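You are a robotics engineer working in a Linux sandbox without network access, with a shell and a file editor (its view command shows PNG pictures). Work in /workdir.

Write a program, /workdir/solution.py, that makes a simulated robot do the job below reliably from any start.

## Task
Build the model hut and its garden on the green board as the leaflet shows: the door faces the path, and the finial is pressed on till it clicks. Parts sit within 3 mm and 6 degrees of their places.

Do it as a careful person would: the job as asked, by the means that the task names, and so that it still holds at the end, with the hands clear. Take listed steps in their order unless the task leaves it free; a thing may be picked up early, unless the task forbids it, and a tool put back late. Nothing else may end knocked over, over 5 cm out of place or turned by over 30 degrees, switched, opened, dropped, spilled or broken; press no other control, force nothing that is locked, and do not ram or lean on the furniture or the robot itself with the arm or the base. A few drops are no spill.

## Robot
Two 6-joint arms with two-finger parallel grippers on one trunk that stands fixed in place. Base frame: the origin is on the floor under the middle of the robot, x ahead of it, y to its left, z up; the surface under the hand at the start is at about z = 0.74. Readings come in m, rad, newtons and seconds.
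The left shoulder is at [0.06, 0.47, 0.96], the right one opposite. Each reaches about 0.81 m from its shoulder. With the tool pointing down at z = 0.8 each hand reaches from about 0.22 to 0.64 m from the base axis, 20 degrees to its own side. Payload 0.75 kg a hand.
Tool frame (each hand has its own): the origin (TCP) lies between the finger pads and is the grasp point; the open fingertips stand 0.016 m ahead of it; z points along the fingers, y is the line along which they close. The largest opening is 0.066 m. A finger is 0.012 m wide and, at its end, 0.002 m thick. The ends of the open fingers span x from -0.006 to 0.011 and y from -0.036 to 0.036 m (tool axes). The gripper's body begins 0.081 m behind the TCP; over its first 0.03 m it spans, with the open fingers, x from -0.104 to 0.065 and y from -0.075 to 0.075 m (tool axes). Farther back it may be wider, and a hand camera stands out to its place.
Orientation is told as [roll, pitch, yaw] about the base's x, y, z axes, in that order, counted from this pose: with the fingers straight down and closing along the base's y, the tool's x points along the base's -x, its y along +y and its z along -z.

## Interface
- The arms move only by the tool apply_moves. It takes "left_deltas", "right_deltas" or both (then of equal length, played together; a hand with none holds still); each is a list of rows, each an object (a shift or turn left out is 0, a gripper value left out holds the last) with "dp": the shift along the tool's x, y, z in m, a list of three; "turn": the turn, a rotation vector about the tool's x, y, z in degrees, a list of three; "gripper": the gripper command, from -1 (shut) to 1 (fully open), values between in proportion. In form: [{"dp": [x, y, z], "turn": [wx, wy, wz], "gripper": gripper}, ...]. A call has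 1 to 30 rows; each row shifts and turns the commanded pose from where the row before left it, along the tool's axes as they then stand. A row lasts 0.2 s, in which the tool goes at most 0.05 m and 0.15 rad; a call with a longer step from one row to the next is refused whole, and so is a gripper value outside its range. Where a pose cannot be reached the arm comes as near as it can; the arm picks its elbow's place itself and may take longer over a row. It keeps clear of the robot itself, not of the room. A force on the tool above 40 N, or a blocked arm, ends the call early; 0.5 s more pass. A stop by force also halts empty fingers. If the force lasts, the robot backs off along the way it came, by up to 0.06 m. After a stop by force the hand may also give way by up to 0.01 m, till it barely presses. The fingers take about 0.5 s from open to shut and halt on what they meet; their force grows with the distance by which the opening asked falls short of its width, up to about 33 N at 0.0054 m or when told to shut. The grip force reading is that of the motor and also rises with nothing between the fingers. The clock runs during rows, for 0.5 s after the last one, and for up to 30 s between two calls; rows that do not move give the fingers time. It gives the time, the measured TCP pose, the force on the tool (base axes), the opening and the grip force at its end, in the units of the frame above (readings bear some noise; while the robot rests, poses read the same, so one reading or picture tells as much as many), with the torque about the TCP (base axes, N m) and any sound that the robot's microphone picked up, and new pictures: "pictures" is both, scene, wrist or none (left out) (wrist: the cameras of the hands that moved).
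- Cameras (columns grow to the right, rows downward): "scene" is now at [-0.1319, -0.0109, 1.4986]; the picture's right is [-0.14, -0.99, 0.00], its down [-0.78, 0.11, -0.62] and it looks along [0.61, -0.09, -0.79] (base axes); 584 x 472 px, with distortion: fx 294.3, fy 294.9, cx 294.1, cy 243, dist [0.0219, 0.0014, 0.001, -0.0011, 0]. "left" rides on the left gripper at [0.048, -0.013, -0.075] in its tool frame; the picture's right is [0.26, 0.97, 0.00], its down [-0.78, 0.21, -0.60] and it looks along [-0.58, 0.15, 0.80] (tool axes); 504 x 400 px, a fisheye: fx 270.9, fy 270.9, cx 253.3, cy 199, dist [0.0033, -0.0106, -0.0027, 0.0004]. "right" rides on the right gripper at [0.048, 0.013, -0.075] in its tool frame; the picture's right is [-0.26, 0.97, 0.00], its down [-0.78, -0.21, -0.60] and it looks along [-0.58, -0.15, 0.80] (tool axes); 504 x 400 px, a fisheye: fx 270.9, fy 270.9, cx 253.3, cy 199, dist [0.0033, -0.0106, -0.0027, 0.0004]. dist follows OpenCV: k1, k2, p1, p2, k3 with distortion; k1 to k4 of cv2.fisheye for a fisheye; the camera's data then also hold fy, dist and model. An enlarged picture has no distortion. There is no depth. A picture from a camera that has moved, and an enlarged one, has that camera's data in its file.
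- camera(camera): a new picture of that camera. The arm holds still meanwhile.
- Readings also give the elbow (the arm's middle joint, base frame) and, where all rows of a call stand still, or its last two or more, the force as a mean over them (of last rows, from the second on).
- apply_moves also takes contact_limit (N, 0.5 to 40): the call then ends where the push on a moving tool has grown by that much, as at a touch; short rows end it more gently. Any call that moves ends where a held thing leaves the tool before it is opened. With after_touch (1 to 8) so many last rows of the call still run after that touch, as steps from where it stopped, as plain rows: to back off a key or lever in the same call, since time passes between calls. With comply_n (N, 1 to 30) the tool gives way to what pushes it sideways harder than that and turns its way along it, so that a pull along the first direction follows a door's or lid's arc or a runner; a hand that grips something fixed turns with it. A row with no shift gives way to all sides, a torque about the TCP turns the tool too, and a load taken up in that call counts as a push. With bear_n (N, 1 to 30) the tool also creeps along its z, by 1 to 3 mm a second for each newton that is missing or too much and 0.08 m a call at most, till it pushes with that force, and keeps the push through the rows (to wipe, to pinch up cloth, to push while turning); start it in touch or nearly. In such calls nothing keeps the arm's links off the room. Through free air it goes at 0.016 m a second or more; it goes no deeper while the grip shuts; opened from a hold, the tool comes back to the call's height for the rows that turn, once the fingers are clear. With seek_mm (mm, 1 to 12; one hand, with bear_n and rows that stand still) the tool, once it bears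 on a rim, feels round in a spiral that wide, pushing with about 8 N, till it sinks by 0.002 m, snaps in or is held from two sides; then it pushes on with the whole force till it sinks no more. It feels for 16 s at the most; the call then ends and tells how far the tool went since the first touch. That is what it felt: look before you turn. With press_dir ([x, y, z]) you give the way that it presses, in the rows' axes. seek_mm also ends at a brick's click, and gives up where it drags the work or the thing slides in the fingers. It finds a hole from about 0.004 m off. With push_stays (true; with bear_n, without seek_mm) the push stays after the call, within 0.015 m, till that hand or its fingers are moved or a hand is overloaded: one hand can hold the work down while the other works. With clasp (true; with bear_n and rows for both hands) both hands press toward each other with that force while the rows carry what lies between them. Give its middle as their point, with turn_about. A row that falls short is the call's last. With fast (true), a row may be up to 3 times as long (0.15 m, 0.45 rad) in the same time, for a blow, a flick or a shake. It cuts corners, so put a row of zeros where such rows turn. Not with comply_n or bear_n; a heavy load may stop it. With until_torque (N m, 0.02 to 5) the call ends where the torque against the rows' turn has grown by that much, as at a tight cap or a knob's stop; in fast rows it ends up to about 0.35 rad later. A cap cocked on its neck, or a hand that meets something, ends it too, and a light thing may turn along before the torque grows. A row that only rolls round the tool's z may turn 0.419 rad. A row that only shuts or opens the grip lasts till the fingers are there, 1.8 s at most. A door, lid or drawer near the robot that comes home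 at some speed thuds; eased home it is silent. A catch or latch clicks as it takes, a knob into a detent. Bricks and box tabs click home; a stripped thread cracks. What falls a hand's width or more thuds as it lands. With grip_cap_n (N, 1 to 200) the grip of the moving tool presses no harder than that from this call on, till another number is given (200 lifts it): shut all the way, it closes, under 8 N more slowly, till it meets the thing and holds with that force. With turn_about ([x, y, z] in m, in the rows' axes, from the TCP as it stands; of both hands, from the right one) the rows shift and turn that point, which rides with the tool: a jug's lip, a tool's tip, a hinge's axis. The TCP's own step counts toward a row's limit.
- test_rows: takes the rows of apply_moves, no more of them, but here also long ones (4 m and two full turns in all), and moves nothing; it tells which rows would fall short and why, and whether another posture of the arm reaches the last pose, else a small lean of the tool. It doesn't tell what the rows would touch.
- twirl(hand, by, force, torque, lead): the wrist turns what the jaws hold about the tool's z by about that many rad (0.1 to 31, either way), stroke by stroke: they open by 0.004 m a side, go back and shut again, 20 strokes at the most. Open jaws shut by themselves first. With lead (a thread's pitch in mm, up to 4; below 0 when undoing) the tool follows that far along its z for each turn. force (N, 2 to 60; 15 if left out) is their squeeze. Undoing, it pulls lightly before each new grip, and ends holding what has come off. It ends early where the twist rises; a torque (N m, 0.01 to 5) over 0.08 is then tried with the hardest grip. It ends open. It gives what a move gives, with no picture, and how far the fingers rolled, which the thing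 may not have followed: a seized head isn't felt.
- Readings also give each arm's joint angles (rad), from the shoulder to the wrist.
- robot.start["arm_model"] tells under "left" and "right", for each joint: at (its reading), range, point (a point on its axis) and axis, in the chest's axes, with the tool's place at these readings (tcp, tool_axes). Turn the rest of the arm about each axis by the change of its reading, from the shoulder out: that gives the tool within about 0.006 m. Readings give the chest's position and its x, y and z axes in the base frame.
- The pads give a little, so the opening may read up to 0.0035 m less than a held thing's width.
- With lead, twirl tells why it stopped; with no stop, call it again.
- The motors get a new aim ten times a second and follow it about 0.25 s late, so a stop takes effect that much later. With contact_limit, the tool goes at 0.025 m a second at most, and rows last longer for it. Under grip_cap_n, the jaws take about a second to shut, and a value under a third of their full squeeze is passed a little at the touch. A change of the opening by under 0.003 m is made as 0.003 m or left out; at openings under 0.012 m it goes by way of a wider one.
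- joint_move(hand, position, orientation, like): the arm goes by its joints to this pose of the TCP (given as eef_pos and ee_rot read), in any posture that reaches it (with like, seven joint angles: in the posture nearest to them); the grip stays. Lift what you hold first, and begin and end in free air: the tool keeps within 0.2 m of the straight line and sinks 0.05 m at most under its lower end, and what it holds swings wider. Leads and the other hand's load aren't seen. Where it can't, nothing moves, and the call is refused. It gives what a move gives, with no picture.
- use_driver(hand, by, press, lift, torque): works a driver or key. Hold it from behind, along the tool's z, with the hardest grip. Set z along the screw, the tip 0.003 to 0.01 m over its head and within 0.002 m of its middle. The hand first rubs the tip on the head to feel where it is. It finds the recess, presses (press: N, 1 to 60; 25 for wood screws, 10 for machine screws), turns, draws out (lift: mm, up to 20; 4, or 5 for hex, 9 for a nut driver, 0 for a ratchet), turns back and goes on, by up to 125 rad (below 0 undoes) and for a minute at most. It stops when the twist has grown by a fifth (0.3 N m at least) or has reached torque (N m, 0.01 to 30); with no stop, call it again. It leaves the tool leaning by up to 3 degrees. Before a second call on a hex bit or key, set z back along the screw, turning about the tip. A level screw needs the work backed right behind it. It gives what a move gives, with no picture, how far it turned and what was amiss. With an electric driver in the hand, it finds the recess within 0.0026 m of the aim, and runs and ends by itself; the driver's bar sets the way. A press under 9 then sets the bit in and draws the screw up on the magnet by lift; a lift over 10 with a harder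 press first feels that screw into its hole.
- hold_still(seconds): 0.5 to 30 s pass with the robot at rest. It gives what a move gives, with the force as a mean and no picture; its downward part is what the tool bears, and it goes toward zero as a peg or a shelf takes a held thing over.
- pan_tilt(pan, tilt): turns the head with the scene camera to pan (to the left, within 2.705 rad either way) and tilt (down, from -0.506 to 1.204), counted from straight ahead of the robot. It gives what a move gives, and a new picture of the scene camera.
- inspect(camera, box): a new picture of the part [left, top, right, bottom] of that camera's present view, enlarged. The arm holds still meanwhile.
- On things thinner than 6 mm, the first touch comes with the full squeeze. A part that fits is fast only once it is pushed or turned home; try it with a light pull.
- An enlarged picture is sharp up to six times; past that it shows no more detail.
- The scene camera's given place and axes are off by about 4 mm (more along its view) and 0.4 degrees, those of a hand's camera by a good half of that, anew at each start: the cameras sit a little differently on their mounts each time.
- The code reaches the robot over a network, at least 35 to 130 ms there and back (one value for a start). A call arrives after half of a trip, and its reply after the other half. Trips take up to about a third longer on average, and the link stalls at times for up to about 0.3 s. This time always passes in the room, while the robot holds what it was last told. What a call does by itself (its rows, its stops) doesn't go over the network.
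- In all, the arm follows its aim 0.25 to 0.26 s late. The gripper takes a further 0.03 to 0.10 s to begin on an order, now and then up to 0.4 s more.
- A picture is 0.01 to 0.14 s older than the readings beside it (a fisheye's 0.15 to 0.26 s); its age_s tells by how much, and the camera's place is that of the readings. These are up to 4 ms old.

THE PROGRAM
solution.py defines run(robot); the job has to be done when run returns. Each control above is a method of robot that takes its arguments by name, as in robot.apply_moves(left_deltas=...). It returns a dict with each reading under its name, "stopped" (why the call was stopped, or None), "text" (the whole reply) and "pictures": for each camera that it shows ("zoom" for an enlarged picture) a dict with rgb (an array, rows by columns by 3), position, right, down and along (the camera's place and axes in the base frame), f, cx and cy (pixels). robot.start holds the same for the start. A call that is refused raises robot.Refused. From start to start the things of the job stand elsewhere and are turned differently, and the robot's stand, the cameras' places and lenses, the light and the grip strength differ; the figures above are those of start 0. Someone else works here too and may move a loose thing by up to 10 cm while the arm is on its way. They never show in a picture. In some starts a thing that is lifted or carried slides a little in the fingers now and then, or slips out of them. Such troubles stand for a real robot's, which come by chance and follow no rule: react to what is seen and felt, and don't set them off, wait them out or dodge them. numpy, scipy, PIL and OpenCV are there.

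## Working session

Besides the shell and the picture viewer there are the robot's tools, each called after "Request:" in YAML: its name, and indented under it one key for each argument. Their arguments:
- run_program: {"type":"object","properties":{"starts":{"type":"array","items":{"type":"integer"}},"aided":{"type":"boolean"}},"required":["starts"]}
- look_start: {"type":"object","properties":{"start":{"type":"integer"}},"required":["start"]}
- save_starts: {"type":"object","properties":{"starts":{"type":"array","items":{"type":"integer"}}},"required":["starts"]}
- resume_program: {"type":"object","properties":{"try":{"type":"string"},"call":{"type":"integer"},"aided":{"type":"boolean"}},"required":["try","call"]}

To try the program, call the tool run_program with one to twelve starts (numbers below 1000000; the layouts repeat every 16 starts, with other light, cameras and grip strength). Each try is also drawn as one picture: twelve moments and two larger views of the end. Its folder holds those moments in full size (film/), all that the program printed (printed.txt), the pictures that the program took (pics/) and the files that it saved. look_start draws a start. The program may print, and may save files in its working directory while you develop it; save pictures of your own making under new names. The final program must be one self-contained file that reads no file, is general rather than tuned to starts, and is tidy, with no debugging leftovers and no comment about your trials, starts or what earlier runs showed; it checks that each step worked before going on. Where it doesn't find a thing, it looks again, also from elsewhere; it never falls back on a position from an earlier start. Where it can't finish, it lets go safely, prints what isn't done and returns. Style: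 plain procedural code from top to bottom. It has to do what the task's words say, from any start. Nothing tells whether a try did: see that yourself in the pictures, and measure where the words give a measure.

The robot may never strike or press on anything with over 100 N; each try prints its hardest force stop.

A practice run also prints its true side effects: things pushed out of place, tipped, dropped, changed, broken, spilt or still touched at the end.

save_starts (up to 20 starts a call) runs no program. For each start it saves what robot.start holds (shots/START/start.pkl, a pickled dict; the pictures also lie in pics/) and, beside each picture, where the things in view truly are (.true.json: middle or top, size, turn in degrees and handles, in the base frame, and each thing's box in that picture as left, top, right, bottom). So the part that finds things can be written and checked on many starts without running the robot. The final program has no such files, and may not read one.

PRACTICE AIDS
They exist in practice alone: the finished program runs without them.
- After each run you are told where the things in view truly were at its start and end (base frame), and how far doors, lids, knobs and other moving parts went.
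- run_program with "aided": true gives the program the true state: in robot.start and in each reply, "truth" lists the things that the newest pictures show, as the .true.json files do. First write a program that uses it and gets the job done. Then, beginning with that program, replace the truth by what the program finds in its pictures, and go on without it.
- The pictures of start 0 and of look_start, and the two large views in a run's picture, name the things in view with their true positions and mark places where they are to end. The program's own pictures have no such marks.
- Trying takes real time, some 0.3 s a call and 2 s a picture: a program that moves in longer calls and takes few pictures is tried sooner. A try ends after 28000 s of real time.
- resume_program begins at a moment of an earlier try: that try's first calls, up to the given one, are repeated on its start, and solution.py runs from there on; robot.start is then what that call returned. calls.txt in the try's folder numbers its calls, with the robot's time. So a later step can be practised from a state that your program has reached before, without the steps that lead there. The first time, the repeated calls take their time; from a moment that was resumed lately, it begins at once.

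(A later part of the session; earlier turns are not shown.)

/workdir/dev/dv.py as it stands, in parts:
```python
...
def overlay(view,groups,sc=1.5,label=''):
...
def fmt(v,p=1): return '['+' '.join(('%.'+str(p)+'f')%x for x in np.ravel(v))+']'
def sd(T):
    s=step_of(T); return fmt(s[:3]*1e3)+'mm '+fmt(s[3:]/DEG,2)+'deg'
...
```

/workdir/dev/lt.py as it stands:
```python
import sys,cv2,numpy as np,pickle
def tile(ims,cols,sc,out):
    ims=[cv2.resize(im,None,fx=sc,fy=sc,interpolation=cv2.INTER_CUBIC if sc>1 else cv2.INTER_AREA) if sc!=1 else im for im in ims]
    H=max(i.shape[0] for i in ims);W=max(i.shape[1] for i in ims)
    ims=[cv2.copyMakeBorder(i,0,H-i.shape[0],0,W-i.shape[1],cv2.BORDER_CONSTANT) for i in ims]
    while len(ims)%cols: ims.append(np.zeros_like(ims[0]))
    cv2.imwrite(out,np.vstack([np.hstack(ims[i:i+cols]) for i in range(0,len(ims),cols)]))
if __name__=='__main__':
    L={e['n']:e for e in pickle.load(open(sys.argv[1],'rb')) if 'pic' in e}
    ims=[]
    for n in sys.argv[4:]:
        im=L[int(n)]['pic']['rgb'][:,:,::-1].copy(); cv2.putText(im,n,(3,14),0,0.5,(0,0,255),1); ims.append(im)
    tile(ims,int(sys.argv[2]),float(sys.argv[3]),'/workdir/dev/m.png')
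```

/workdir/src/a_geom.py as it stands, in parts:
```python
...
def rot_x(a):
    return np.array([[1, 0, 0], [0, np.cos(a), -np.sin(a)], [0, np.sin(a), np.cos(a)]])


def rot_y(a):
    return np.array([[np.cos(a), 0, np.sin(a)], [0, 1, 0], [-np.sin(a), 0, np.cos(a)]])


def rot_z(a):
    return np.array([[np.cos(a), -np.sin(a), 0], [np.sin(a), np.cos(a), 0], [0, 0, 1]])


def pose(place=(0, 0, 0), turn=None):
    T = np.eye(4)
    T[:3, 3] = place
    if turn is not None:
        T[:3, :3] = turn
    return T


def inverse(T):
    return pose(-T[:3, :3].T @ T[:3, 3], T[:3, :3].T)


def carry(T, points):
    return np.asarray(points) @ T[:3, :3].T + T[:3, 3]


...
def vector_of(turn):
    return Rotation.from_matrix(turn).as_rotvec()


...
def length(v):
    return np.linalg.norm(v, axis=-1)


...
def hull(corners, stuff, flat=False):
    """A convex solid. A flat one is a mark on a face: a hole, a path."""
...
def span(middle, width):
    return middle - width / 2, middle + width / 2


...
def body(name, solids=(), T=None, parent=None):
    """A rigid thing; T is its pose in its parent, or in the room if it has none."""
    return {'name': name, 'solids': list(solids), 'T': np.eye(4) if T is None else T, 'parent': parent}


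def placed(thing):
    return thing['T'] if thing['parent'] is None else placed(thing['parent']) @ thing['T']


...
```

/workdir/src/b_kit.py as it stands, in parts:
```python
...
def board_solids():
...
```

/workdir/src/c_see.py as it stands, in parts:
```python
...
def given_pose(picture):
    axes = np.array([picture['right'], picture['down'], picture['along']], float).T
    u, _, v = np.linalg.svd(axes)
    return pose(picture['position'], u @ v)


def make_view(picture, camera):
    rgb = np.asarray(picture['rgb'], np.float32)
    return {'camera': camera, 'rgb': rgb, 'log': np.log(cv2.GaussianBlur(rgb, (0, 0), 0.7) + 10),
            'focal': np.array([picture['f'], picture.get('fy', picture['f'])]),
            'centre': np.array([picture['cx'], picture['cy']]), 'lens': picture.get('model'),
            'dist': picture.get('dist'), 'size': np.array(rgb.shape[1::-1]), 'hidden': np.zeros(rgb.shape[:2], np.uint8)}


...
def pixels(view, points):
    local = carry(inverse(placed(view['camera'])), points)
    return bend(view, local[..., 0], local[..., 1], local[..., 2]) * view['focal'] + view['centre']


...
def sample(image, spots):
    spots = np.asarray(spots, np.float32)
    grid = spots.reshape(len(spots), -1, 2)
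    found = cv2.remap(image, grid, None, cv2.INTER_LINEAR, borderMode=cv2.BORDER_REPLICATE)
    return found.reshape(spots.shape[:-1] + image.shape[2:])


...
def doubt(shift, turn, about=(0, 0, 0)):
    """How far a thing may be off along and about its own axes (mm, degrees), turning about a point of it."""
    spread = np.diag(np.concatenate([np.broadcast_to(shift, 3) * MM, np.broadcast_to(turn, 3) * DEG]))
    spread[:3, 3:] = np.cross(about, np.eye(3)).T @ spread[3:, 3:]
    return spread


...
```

View /workdir/dev/m.png

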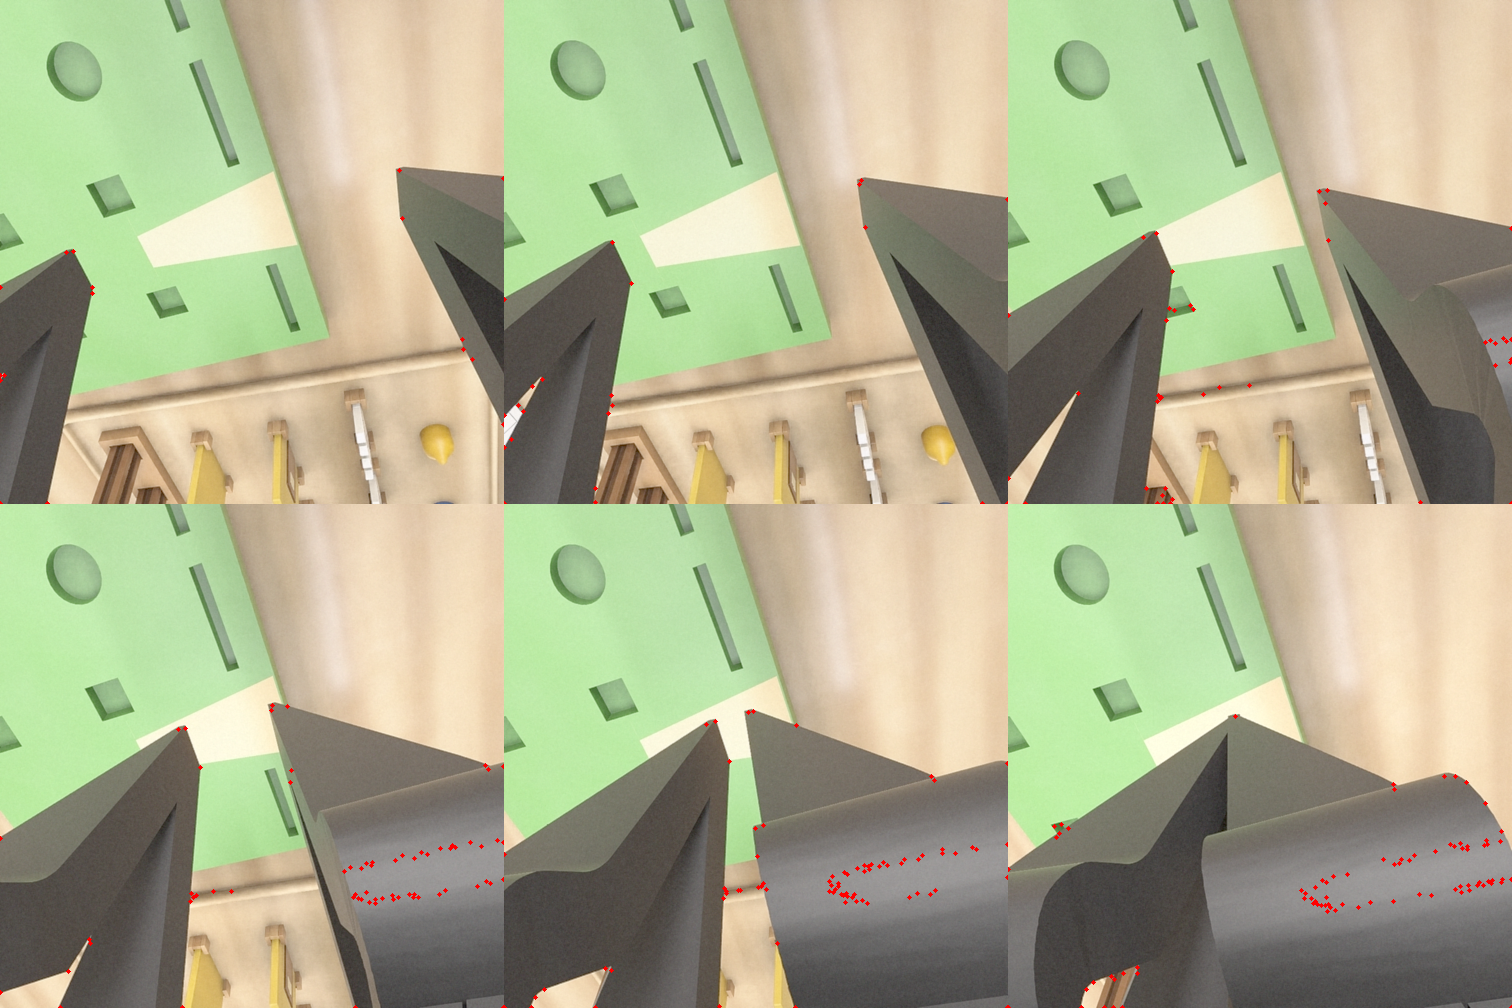

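```bash
cd /workdir; python3 - <<'E'
exec(open('/workdir/dev/dv.py').read())
from scipy.optimize import least_squares
L={e['n']:e for e in pickle.load(open('/workdir/runs/005_start0/log.pkl','rb')) if 'pic' in e}
def rd(r,h): return pose(r[h+'_eef_pos'],Rotation.from_euler('xyz',r[h+'_ee_rot']).as_matrix()@np.diag([-1.,1,-1]))
for n in [105,108,111,114,117,120]:
    e=L[n]; print(sd(inverse(rd(e['r'],'right'))@given_pose(e['pic'])))
e=L[105];cam=body('c',T=inverse(rd(e['r'],'right'))@given_pose(e['pic'])); v=make_view(e['pic'],cam)
W=np.array([66,49.5,33,16.5,6.6,0])
for nm,s,uv in [('farA',-1,[(74,251),(109,242),(149,232.5),(186,224),(212,217),(227,212)]),('farB',-1,[(93,289),(128,283),(165,271),(201,263),(226,257)]),('nearA',1,[(397,169),(355,180),(311,191),(270,201),(243,208),(227,212)]),('nearB',1,[(401,218),(361,227),(320,240)]),('apexfar',-1,[(51,325),(92,318),(134,308),(177,297),(206,291)]),('apexnear',1,[(436,241),(387,253),(337,262)])]:
    uv=np.array(uv,float)
    f=lambda p:(pixels(v,(p+np.outer(W[:len(uv)]/2*s,[0,1,0]))*MM)-uv).ravel()
    r=least_squares(f,[0,0,16.]); print(nm,r.x,r.fun.std())
for s in range(0,16):
    r=pickle.load(open(f'/workdir/shots/{s}/start.pkl','rb')); 
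    if s<2: print([ (h,sd(inverse(rd(r,h))@given_pose(r['pictures'][h]))) for h in ['left','right']])
E
```

```text
[47.4 12.5 -76.2]mm [-25.67 -33.39 100.76]deg
[47.4 12.6 -76.6]mm [-25.63 -33.32 100.80]deg
[47.4 12.6 -76.6]mm [-25.63 -33.33 100.80]deg
[47.4 12.6 -76.7]mm [-25.63 -33.32 100.80]deg
[47.4 12.7 -76.7]mm [-25.63 -33.31 100.81]deg
[47.4 12.6 -76.6]mm [-25.63 -33.30 100.81]deg
farA [ 5.98 -2.66 17.59] 0.8009917879242571
farB [-3.16 -2.38 16.73] 1.053315867751876
nearA [ 6.35 -2.46 17.47] 0.7542564450602138
nearB [-4.54 -2.48 18.6 ] 1.2014385443944278
apexfar [ 0.83 -4.28 -0.77] 0.80392982826585
apexnear [-0.11 -0.72  0.43] 0.6718119407721524
[('left', '[47.6 -12.7 -76.2]mm [-31.12 -24.03 72.44]deg'), ('right', '[47.9 12.6 -76.4]mm [-25.70 -33.34 100.84]deg')]
[('left', '[47.5 -12.5 -76.5]mm [-31.23 -24.03 72.44]deg'), ('right', '[47.9 12.4 -76.9]mm [-25.67 -33.40 100.85]deg')]
```

```bash
cd /workdir; python3 - <<'E'
exec(open('/workdir/dev/dv.py').read())
L={e['n']:e for e in pickle.load(open('/workdir/runs/005_start0/log.pkl','rb')) if 'pic' in e}
def rd(r,h): return pose(r[h+'_eef_pos'],Rotation.from_euler('xyz',r[h+'_ee_rot']).as_matrix()@np.diag([-1.,1,-1]))
def rect(e,fn,ar,br,S,step):
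    T=rd(e['r'],'right'); C=inverse(T)@given_pose(e['pic']); C[:3,3]=np.array([47.4-1,12.6+2.5,-76.6-1])*MM
    cam=body('c',T=C); v=make_view(e['pic'],cam)
    A,B=np.meshgrid(np.arange(ar[0],ar[1],1/S),np.arange(br[0],br[1],1/S))
    P=np.stack(fn(A,B),-1)*MM
    im=sample(v['rgb'],pixels(v,P)); im=(255*(im/255)**0.5).astype(np.uint8)[:,:,::-1].copy()
    o=im.copy()
    for x in range(ar[0],ar[1],step): cv2.line(o,(int((x-ar[0])*S),0),(int((x-ar[0])*S),3000),(0,255,255),1); cv2.putText(im,str(x),(int((x-ar[0])*S)-8,12),0,0.35,(0,0,255))
    for y in range(br[0],br[1],step): cv2.line(o,(0,int((y-br[0])*S)),(3000,int((y-br[0])*S)),(0,255,255),1); cv2.putText(im,str(y),(0,int((y-br[0])*S)+4),0,0.35,(0,0,255))
    return cv2.addWeighted(im,0.75,o,0.25,0)
ims=[rect(L[104],lambda A,B:(A,s*(33+(16.5-B)*0.1),B),(-40,40),(-80,30),6,10) for s in(-1,1)]
ims+=[rect(L[n],lambda A,B:(5+(16.5-B)*0.22,A,B),(-40,40),(-80,30),6,10) for n in (119,)]
tile(ims,4,1,'/workdir/dev/m.png')
E
```

```text
(no output)
```

View /workdir/dev/m.png

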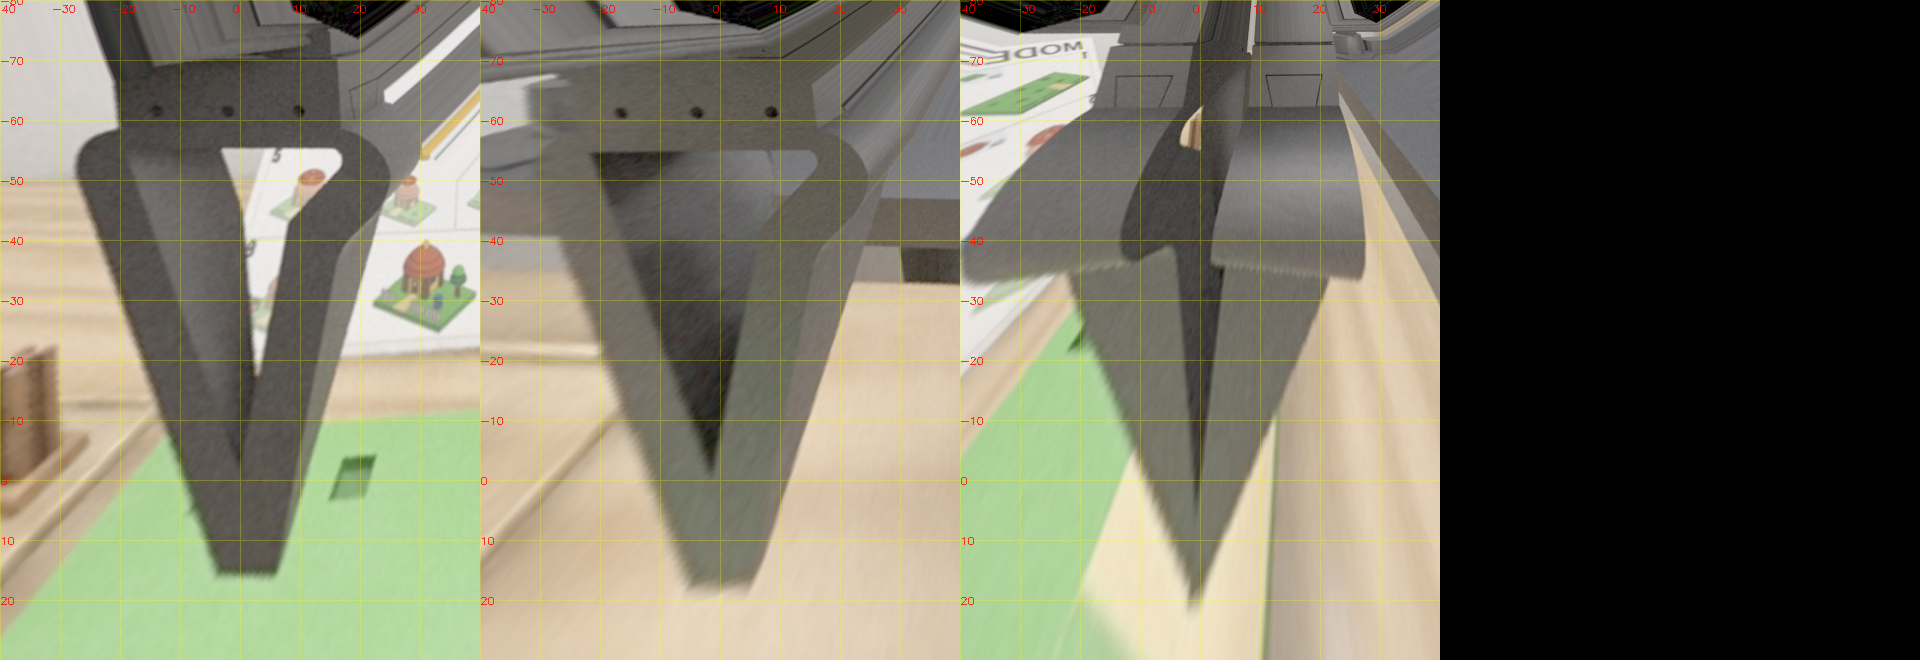

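```bash
cd /workdir; cat > src/d_arm.py <<'E'


# ---------------------------------------------------------------- the arms

SIDES = ('left', 'right')
UPPER_ARM, ELBOW_SKEW, FOREARM, WRIST = np.hypot(0.05955, 0.3), np.arctan2(0.05955, 0.3), 0.3, 0.1998
TOOL_AXES = np.array([[0.0, 0, 1], [0, 1, 0], [-1, 0, 0]])
FINGERS_DOWN = np.diag([-1.0, 1, -1])
FINGERTIP = 16.5
FULL_OPENING = 66.0


def chain(arm, q):
    """The tool's pose at these joint angles, and a point and the axis of each joint."""
    waist = rot_z(q[0])
    fore = waist @ rot_y(q[1] + q[2])
    elbow = arm['shoulder'] + (waist @ rot_y(q[1] + ELBOW_SKEW))[:, 2] * UPPER_ARM
    wrist = elbow + fore[:, 0] * FOREARM
    rolled = fore @ rot_x(q[3])
    R = rolled @ rot_y(q[4]) @ rot_x(q[5]) @ TOOL_AXES
    points = np.array([arm['shoulder'], arm['shoulder'], elbow, wrist, wrist, wrist])
    axes = np.array([UP, waist[:, 1], waist[:, 1], fore[:, 0], rolled[:, 1], R[:, 2]])
    return pose(wrist + R[:, 2] * WRIST, R), points, axes


def tool_at(arm, q):
    return chain(arm, q)[0]


def joints_for(arm, T):
    """Joint angles for a tool pose, elbow up; a pose out of reach gives the stretched arm."""
    w = T[:3, 3] - T[:3, 2] * WRIST - arm['shoulder']
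    out, far = np.hypot(w[0], w[1]), length(w)
    upper = np.arctan2(out, w[2]) - np.arccos(min(1.0, (UPPER_ARM ** 2 + far ** 2 - FOREARM ** 2) / (2 * UPPER_ARM * far)))
    fore = np.arctan2(UPPER_ARM * np.cos(upper) - w[2], out - UPPER_ARM * np.sin(upper))
    waist = np.arctan2(w[1], w[0])
    M = (rot_z(waist) @ rot_y(fore)).T @ T[:3, :3] @ TOOL_AXES.T
    return np.array([waist, upper - ELBOW_SKEW, fore - upper + ELBOW_SKEW, np.arctan2(M[1, 0], -M[2, 0]),
                     np.arccos(np.clip(M[0, 0], -1, 1)), np.arctan2(M[0, 1], M[0, 2])])


def jacobian(arm, q, point=None):
    T, points, axes = chain(arm, q)
    point = T[:3, 3] if point is None else point
    return np.vstack([np.cross(axes, point - points).T, axes.T])


def read_pose(reply, side):
    turn = Rotation.from_euler('xyz', reply[side + '_ee_rot']).as_matrix()
    return pose(reply[side + '_eef_pos'], turn @ FINGERS_DOWN)


def finger_solids(opening):
    solids = []
    for s in (-1, 1):
        y = opening / 2
        blade = ([(a, s * (y + b), FINGERTIP) for a in (-5, 5) for b in (0, 0.8)]
                 + [(a, s * (y + b), -38) for a in (-24, 16.5) for b in (5.5, 20)])
        solids += [hull(blade, 'dark'), box((-28, 25), (s * (y + 5.5), s * (y + 26)), (-58, -38), 'dark'),
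                   box((-21, 18), (s * (y + 7), s * (y + 25)), (-82, -58), 'dark')]
    return solids


def palm_solids(side):
    y = -15 if side == 'left' else 15
    return [box((-24, 24), (-77, 77), (-110, -80), 'dark'), box((-36, 36), (-35, 35), (-110, -98), 'dark'),
            box((-30, 28), (-28, 28), (-200, -110), 'dark'), box((-107, -30), (-26, 26), (-142, -96), 'dark'),
            box((24, 66), span(y, 24), (-96, -70), 'dark')]


def make_arm(side, start):
    shoulder = np.array(start['chest position']) + np.array(start['arm_model'][side]['point'][1])
    arm = {'side': side, 'shoulder': shoulder, 'opening': FULL_OPENING}
    T = read_pose(start, side)
    arm['hand'] = body(side + ' hand', T=T)
    arm['camera'] = body(side + ' camera', T=inverse(T) @ given_pose(start['pictures'][side]), parent=arm['hand'])
    arm['fingers'] = body(side + ' fingers', finger_solids(FULL_OPENING), parent=arm['hand'])
    arm['palm'] = body(side + ' palm', palm_solids(side), parent=arm['hand'])
    arm['q'] = joints_for(arm, T)
    return arm


def hide(view, points, grow):
    """Masks the outline of these points, grown by so many pixels."""
    local = carry(inverse(placed(view['camera'])), points)
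    points = points[local[:, 2] > 0.3 * length(local)]
    if len(points) > 2:
        outline = cv2.convexHull(np.clip(pixels(view, points), -4000, 4000).astype(np.int32))
        cv2.fillConvexPoly(view['hidden'], outline, 1)
        cv2.polylines(view['hidden'], [outline], True, 1, int(np.clip(2 * grow, 1, 200)))


def hide_arms(view, arms):
    eye = placed(view['camera'])[:3, 3]
    for arm in arms:
        own = view['camera'] is arm['camera']
        T = placed(arm['hand'])
        for solid in arm['fingers']['solids'] + arm['palm']['solids'][:1 if own else None]:
            corners = solid['edges'][:, :2]
            along = np.linspace(0, 1, 8)[:, None, None]
            points = carry(T, (corners[:, 0] * along + corners[:, 1] * (1 - along)).reshape(-1, 3))
            near = max(length(points - eye).mean(), 0.06)
            hide(view, points, 2 + view['focal'][0] * (0.6 if own else 3.0) * MM / near)
        if not own:
            _, joints, _ = chain(arm, arm['q'])
            for a, b in ((joints[1], joints[2]), (joints[2], joints[3]), (joints[3], joints[3] + 0.03 * T[:3, 2])):
                points = np.linspace(a, b, 8)
                hide(view, points, view['focal'][0] * 0.055 / length(points - eye).min())
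E
cat > dev/t3.py <<'E'
exec(open('/workdir/dev/dv.py').read())
out=[]
ims=[]
for s in [0,7,14]:
    L=pickle.load(open(f'/workdir/runs/006_start{s}/log.pkl','rb'))
    st=pickle.load(open(f'/workdir/shots/{s}/start.pkl','rb'))
    b=L[0]['board']; board=body('board',board_solids(),pose(np.array(b['centre'])-[0,0,0.01],rot_z(b['yaw']*DEG)))
    arms={h:make_arm(h,st) for h in SIDES}
    P=[e for e in L if 'pic' in e]
    cam=body('head',T=given_pose(P[0]['pic'])); v=make_view(P[0]['pic'],cam)
    r=fit([v],[board],[(cam,doubt(4,0.4)),(board,doubt((0.3,0.3,0),(0,0,0.5)))])
    print(s,sd(board['T']),r[id(board)])
    err={}
    for e in P[1:]:
        h=e['cam']; arm=arms[h]; T=read_pose(e['r'],h); arm['q']=joints_for(arm,T)
        arm['hand']['T']=T@err.get(h,np.eye(4)) if e['tag']!='pose' else T
        v=make_view(e['pic'],arm['camera']); hide_arms(v,[arm])
        t=time.time()
        r=fit([v],[board],[(arm['hand'],doubt(6,3.5,(0,0,-0.12)) if e['tag']=='pose' else doubt(2,1))])
        r=fit([v],[board],[(arm['hand'],doubt(2,1))],rough=False)
        err[h]=inverse(T)@arm['hand']['T']
        qt=joints_for(arm,arm['hand']['T'])
        if e['tag']=='pose':
            if s==0: print(h[0],e['n'],'%.2f %d'%r[id(board)],'dp',fmt((arm['hand']['T']-T)[:3,3]*1e3),'dr',fmt(vector_of(arm['hand']['T'][:3,:3]@T[:3,:3].T)/DEG),'dq',fmt((qt-arm['q'])*1e3,0),'q',fmt(arm['q'],2),'%.2fs'%(time.time()-t))
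            if s==0 and len(ims)<6: ims.append(overlay(v,r['groups'],1.2))
        out.append(dict(s=s,h=h,n=e['n'],tag=e['tag'],T=T,true=arm['hand']['T'],q=arm['q'],score=r[id(board)],sh=arm['shoulder'],spread=r['spread']))
pickle.dump(out,open('/workdir/dev/poses.pkl','wb'))
tile(ims,3,1,'/workdir/dev/m.png')
E
python3 dev/t3.py
```

```text
0 [440.0 -47.0 740.0]mm [0.00 0.00 -85.84]deg (np.float64(0.8936170212765957), 423)
l 6 0.98 287 dp [-0.5 -2.9 -4.8] dr [-2.5 1.1 2.5] dq [11 -23 59 -43 -61 -30] q [-0.98 1.06 -1.03 0.02 1.63 0.28] 0.17s
l 9 0.95 177 dp [-4.1 3.4 -5.0] dr [-2.2 1.3 2.2] dq [13 -75 159 -45 -100 -37] q [-0.98 1.10 -1.10 0.15 1.69 -2.13] 0.12s
l 13 0.99 226 dp [-6.0 0.0 -7.5] dr [-1.8 2.4 2.5] dq [7 -26 73 -48 -51 -37] q [-1.03 1.07 -1.01 0.10 1.42 2.52] 0.17s
l 16 0.82 235 dp [-5.8 -2.3 -3.6] dr [-2.4 1.8 2.5] dq [7 -47 106 -50 -73 -33] q [-0.90 1.10 -1.09 0.00 1.57 2.53] 0.17s
l 19 0.99 274 dp [-3.3 -3.1 -6.7] dr [-2.5 1.5 2.5] dq [8 -9 33 -46 -42 -39] q [-1.05 1.02 -0.90 0.24 1.51 1.30] 0.17s
l 23 0.92 227 dp [-4.9 -2.5 -4.4] dr [-2.5 1.9 2.7] dq [6 -13 39 -47 -40 -35] q [-0.98 0.90 -0.73 0.11 1.28 2.39] 0.15s
l 88 0.98 276 dp [-2.0 0.5 -1.6] dr [-1.9 1.8 2.7] dq [10 -49 111 -45 -78 -12] q [-0.98 1.10 -1.05 -0.26 1.42 -1.91] 0.17s
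l 92 0.84 274 dp [1.1 -6.0 1.3] dr [-2.4 1.2 3.7] dq [3 -7 24 -52 -48 -22] q [-0.79 0.78 -0.40 -0.50 1.06 1.43] 0.18s
l 96 0.97 199 dp [1.1 2.5 -4.8] dr [-2.5 1.2 2.9] dq [16 -11 34 -34 -40 -36] q [-0.98 0.87 -0.58 0.27 1.13 -1.08] 0.13s
l 100 1.00 267 dp [0.4 -0.3 -0.6] dr [-1.9 1.8 3.5] dq [7 -13 41 -51 -47 -18] q [-0.92 0.86 -0.50 -0.46 0.90 -2.10] 0.17s
l 104 0.96 254 dp [-0.5 0.5 -1.4] dr [-2.3 1.9 3.1] dq [7 -15 45 -45 -46 -24] q [-0.88 0.89 -0.61 -0.28 0.86 -2.56] 0.16s
l 108 0.97 263 dp [1.4 2.5 -4.9] dr [-2.6 1.3 2.9] dq [15 -8 29 -29 -40 -41] q [-1.07 0.69 -0.32 0.37 1.00 -1.12] 0.15s
r 173 0.99 244 dp [-4.1 4.8 0.7] dr [-0.6 -3.5 0.3] dq [32 -20 36 -58 -45 45] q [0.87 0.72 -0.45 -0.01 1.30 -0.89] 0.15s
r 177 0.97 209 dp [-8.5 6.3 0.9] dr [-0.5 -2.8 0.2] dq [36 -17 31 -66 -45 57] q [0.88 0.74 -0.32 0.19 0.83 -0.53] 0.14s
r 181 0.99 232 dp [1.2 6.8 0.8] dr [-0.8 -2.5 0.2] dq [23 5 -12 -48 -17 32] q [0.77 0.74 -0.44 0.11 1.14 2.45] 0.15s
r 185 0.99 221 dp [-2.6 6.6 -6.2] dr [-2.9 -2.3 -0.2] dq [30 13 -27 -57 -11 49] q [0.69 1.00 -0.75 0.58 1.52 1.19] 0.14s
r 189 0.97 193 dp [-8.7 6.3 -0.1] dr [-0.7 -2.8 0.1] dq [35 -20 40 -65 -53 53] q [0.83 0.79 -0.42 0.22 0.85 -0.57] 0.13s
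r 193 0.99 259 dp [-6.7 14.8 4.0] dr [0.5 -3.1 1.0] dq [37 10 -15 -56 -10 47] q [1.04 0.78 -0.48 -0.46 1.13 1.36] 0.16s
r 257 1.00 243 dp [-0.7 8.7 -0.2] dr [-1.4 -3.0 0.4] dq [34 7 -14 -57 -14 47] q [0.79 0.67 -0.30 0.09 1.21 1.21] 0.15s
r 261 0.92 238 dp [-7.1 6.2 0.8] dr [-0.7 -2.6 0.5] dq [36 -15 25 -65 -43 56] q [0.74 0.50 0.02 0.25 0.70 -0.58] 0.14s
r 265 0.99 199 dp [-5.9 6.5 0.3] dr [-1.0 -3.5 -0.3] dq [35 -28 54 -62 -56 50] q [0.81 0.96 -0.79 0.05 1.32 -0.53] 0.13s
r 269 0.99 232 dp [-1.6 5.0 2.8] dr [0.1 -3.2 0.3] dq [23 -21 39 -50 -50 36] q [0.87 0.83 -0.63 -0.14 1.24 -2.21] 0.14s
r 273 0.97 265 dp [-2.1 11.4 1.3] dr [-0.5 -3.2 0.5] dq [35 12 -20 -56 -10 47] q [0.95 0.67 -0.32 -0.11 1.19 1.37] 0.14s
r 277 0.99 218 dp [0.2 7.5 -0.6] dr [-1.6 -2.7 0.2] dq [30 8 -19 -57 -11 47] q [0.77 0.65 -0.26 0.23 1.17 1.54] 0.13s
7 [507.0 2.0 740.0]mm [0.00 0.00 -88.62]deg (np.float64(0.8927680798004988), 401)
14 [377.0 62.0 740.0]mm [0.00 0.00 -83.70]deg (np.float64(0.9074074074074074), 432)
```

View /workdir/dev/m.png

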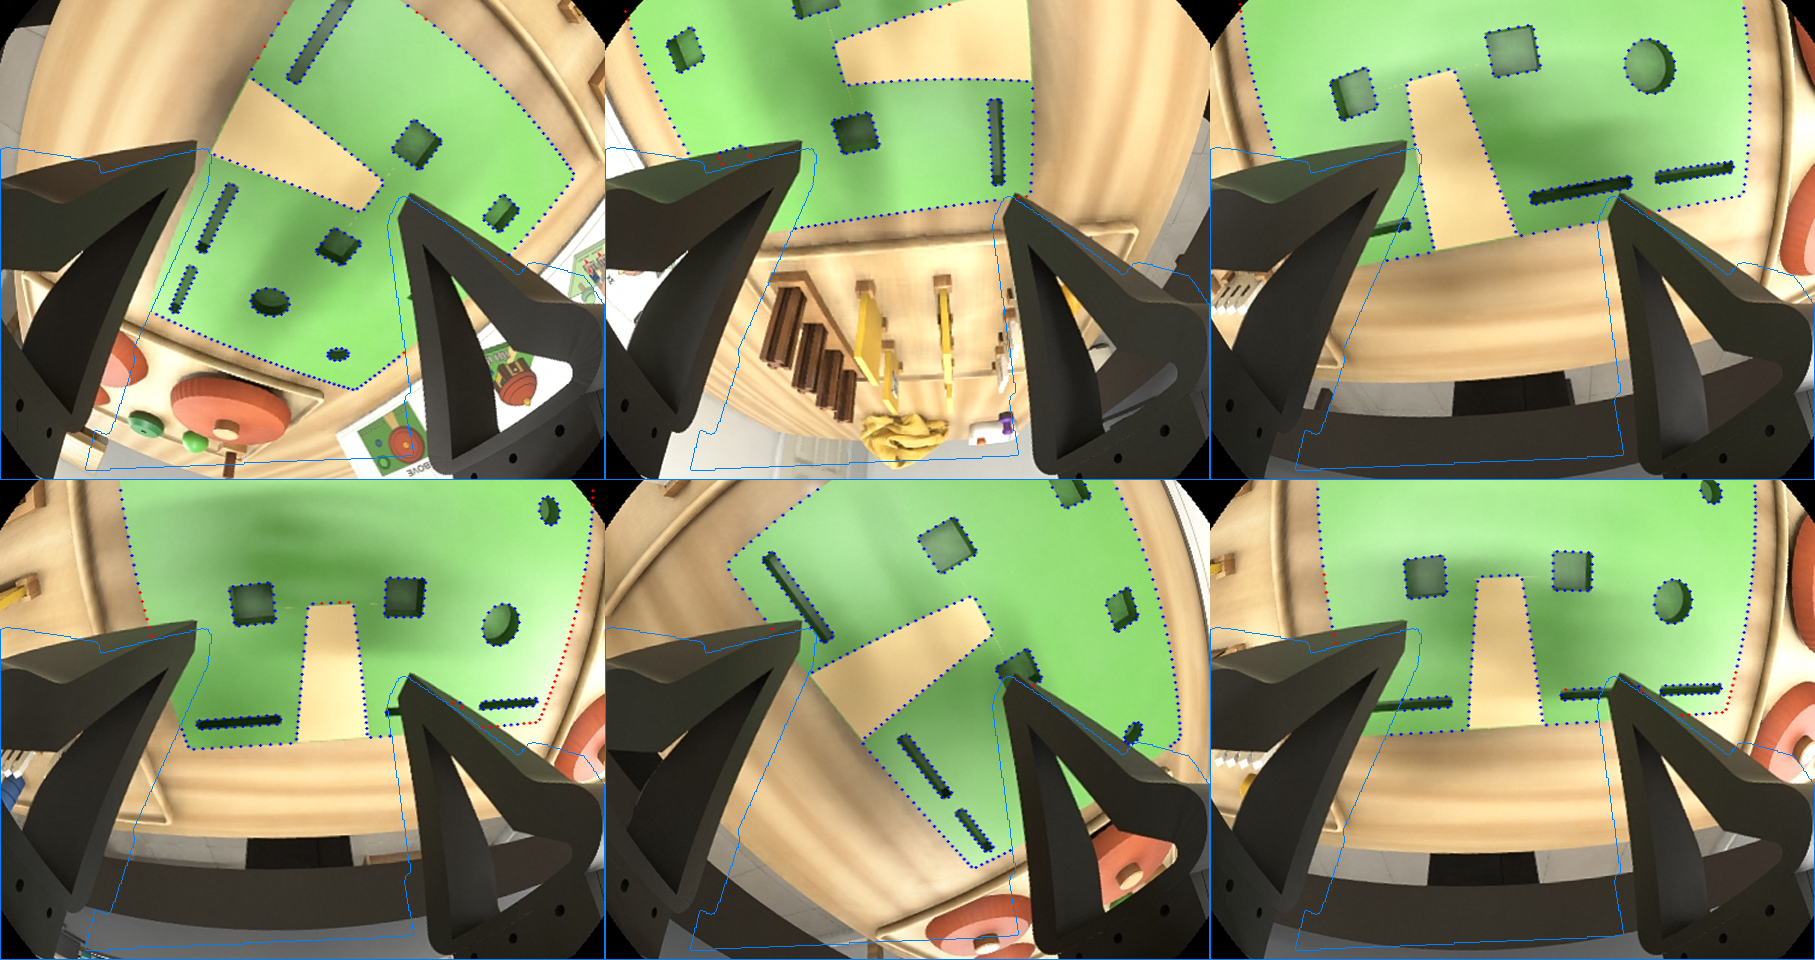

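```bash
cd /workdir; ls -la . src dev runs; wc -l src/*.py dev/*.py; cat src/a_geom.py
```

```text
.:
total 40
drwxr-xr-x  8 agent agent 4096 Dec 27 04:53 .
drwxr-xr-x 22 root  root  4096 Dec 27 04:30 ..
drwxr-xr-x  2 agent agent 4096 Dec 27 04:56 dev
drwxr-xr-x  2 agent agent 4096 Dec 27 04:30 pics
drwxr-xr-x  9 agent agent 4096 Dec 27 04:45 runs
drwxr-xr-x 18 agent agent 4096 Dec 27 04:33 shots
-rw-r--r--  1 agent agent 6081 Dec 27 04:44 solution.py
drwxr-xr-x  2 agent agent 4096 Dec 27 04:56 src
drwxr-xr-x  3 agent agent 4096 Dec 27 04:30 start0

dev:
total 5348
drwxr-xr-x 2 agent agent    4096 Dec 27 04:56 .
drwxr-xr-x 8 agent agent    4096 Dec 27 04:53 ..
-rw-r--r-- 1 agent agent     819 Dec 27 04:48 a1.py
-rw-r--r-- 1 agent agent     566 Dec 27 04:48 a2.py
-rw-r--r-- 1 agent agent     849 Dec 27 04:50 a3.py
-rw-r--r-- 1 agent agent    1828 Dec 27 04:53 dv.py
-rw-r--r-- 1 agent agent     882 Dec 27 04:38 e2.py
-rw-r--r-- 1 agent agent    2680 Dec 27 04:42 e3.py
-rw-r--r-- 1 agent agent    1358 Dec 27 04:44 e4.py
-rw-r--r-- 1 agent agent     825 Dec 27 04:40 lt.py
-rw-r--r-- 1 agent agent 2237360 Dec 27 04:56 m.png
-rw-r--r-- 1 agent agent 2934779 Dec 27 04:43 m2.png
-rw-r--r-- 1 agent agent     311 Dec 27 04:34 mont.py
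-rw-r--r-- 1 agent agent  226995 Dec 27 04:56 poses.pkl
-rw-r--r-- 1 agent agent     647 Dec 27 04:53 t1.py
-rw-r--r-- 1 agent agent    1255 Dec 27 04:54 t2.py
-rw-r--r-- 1 agent agent    1708 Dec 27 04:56 t3.py
-rw-r--r-- 1 agent agent     654 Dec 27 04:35 tile.py
-rw-r--r-- 1 agent agent    4723 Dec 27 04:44 xlib.py

runs:
total 36
drwxr-xr-x 9 agent agent 4096 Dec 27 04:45 .
drwxr-xr-x 8 agent agent 4096 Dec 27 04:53 ..
drwxr-xr-x 4 agent agent 4096 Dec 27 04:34 002_start0
drwxr-xr-x 4 agent agent 4096 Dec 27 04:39 003_start0
drwxr-xr-x 4 agent agent 4096 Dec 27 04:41 004_start0
drwxr-xr-x 4 agent agent 4096 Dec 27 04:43 005_start0
drwxr-xr-x 4 agent agent 4096 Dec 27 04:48 006_start0
drwxr-xr-x 4 agent agent 4096 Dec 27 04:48 006_start14
drwxr-xr-x 4 agent agent 4096 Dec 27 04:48 006_start7

src:
total 52
drwxr-xr-x 2 agent agent  4096 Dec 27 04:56 .
drwxr-xr-x 8 agent agent  4096 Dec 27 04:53 ..
-rw-r--r-- 1 agent agent  4397 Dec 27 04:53 a_geom.py
-rw-r--r-- 1 agent agent  4324 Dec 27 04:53 b_kit.py
-rw-r--r-- 1 agent agent 16694 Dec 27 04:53 c_see.py
-rw-r--r-- 1 agent agent  4914 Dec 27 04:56 d_arm.py
  146 src/a_geom.py
   90 src/b_kit.py
  328 src/c_see.py
  108 src/d_arm.py
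   20 dev/a1.py
   11 dev/a2.py
   14 dev/a3.py
   29 dev/dv.py
   19 dev/e2.py
   40 dev/e3.py
   31 dev/e4.py
   13 dev/lt.py
    8 dev/mont.py
   11 dev/t1.py
   15 dev/t2.py
   28 dev/t3.py
   12 dev/tile.py
   91 dev/xlib.py
 1014 total
"""Builds the model hut and its garden with two soft arms, guided by their cameras."""
import cv2
import numpy as np
from scipy.spatial import ConvexHull
from scipy.spatial.transform import Rotation

MM = 0.001
DEG = np.pi / 180
UP = np.array([0.0, 0.0, 1.0])
TABLE_Z = 0.74


# ---------------------------------------------------------------- poses

def rot_x(a):
    return np.array([[1, 0, 0], [0, np.cos(a), -np.sin(a)], [0, np.sin(a), np.cos(a)]])


def rot_y(a):
    return np.array([[np.cos(a), 0, np.sin(a)], [0, 1, 0], [-np.sin(a), 0, np.cos(a)]])


def rot_z(a):
    return np.array([[np.cos(a), -np.sin(a), 0], [np.sin(a), np.cos(a), 0], [0, 0, 1]])


def pose(place=(0, 0, 0), turn=None):
    T = np.eye(4)
    T[:3, 3] = place
    if turn is not None:
        T[:3, :3] = turn
    return T


def inverse(T):
    return pose(-T[:3, :3].T @ T[:3, 3], T[:3, :3].T)


def carry(T, points):
    return np.asarray(points) @ T[:3, :3].T + T[:3, 3]


def turn_of(vector):
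    return cv2.Rodrigues(np.asarray(vector, float))[0]


def vector_of(turn):
    return Rotation.from_matrix(turn).as_rotvec()


def step_pose(step):
    return pose(step[:3], turn_of(step[3:]))


def step_of(T):
    return np.concatenate([T[:3, 3], vector_of(T[:3, :3])])


def shifted(T, shift):
    return pose(T[:3, 3] + shift, T[:3, :3])


def heading(T):
    return np.arctan2(T[1, 0], T[0, 0])


def lean(T):
    return np.arccos(np.clip(T[2, 2], -1, 1))


def wrapped(angle, period=2 * np.pi):
    return (angle + period / 2) % period - period / 2


def length(v):
    return np.linalg.norm(v, axis=-1)


def unit(v):
    return v / (length(v)[..., None] + 1e-12)


# ---------------------------------------------------------------- solids (sizes in mm)

def hull(corners, stuff, flat=False):
    """A convex solid. A flat one is a mark on a face: a hole, a path."""
    corners = np.array(corners, float) * MM
    planes = []
    for plane in ConvexHull(corners).equations:
        if not any(np.allclose(plane, other, atol=1e-6) for other in planes):
            planes.append(plane)
    planes = np.array(planes)
    on = np.abs(corners @ planes[:, :3].T + planes[:, 3]) < 1e-7
    edges = []
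    for i in range(len(planes)):
        for j in range(i):
            ends = corners[on[:, i] & on[:, j]]
            if len(ends) == 2 and (not flat or max(planes[i, 2], planes[j, 2]) > 0.99):
                edges.append([ends[0], ends[1], planes[i, :3], planes[j, :3]])
    middle = corners.mean(0)
    return {'planes': planes[np.arange(8) % len(planes)], 'edges': np.array(edges), 'stuff': stuff, 'flat': flat,
            'corners': corners, 'middle': middle, 'reach': length(corners - middle).max()}


def box(x, y, z, stuff, flat=False):
    return hull([(a, b, c) for a in x for b in y for c in z], stuff, flat)


def span(middle, width):
    return middle - width / 2, middle + width / 2


def turned(profile, stuff, at=(0, 0), flat=False):
    """A round solid from its outline [(radius, height), ...], as a list of cone slices."""
    profile = np.array(profile, float) * MM
    at = np.array(at, float) * MM
    sides = unit(np.diff(profile, axis=0)[:, ::-1] * [1, -1])
    slices = []
    for i in range(len(sides)):
        (r0, z0), (r1, z1) = profile[i], profile[i + 1]
        rings = [(r1, z1, sides[i], sides[i + 1] if i + 1 < len(sides) else np.array([0.0, 1.0]))]
        if i == 0 and not flat:
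            rings.append((r0, z0, sides[0], np.array([0.0, -1.0])))
        slices.append({'cone': np.array([at[0], at[1], r0, z0, r1, z1]), 'rings': rings, 'side': sides[i],
                       'stuff': stuff, 'flat': flat, 'middle': np.array([at[0], at[1], (z0 + z1) / 2]),
                       'reach': np.hypot(max(r0, r1), (z1 - z0) / 2)})
    return slices


def body(name, solids=(), T=None, parent=None):
    """A rigid thing; T is its pose in its parent, or in the room if it has none."""
    return {'name': name, 'solids': list(solids), 'T': np.eye(4) if T is None else T, 'parent': parent}


def placed(thing):
    return thing['T'] if thing['parent'] is None else placed(thing['parent']) @ thing['T']


def attach(thing, parent):
    T = placed(thing)
    thing['parent'] = parent
    thing['T'] = T if parent is None else inverse(placed(parent)) @ T


def rides_on(thing, other):
    return thing is other or (thing['parent'] is not None and rides_on(thing['parent'], other))
```

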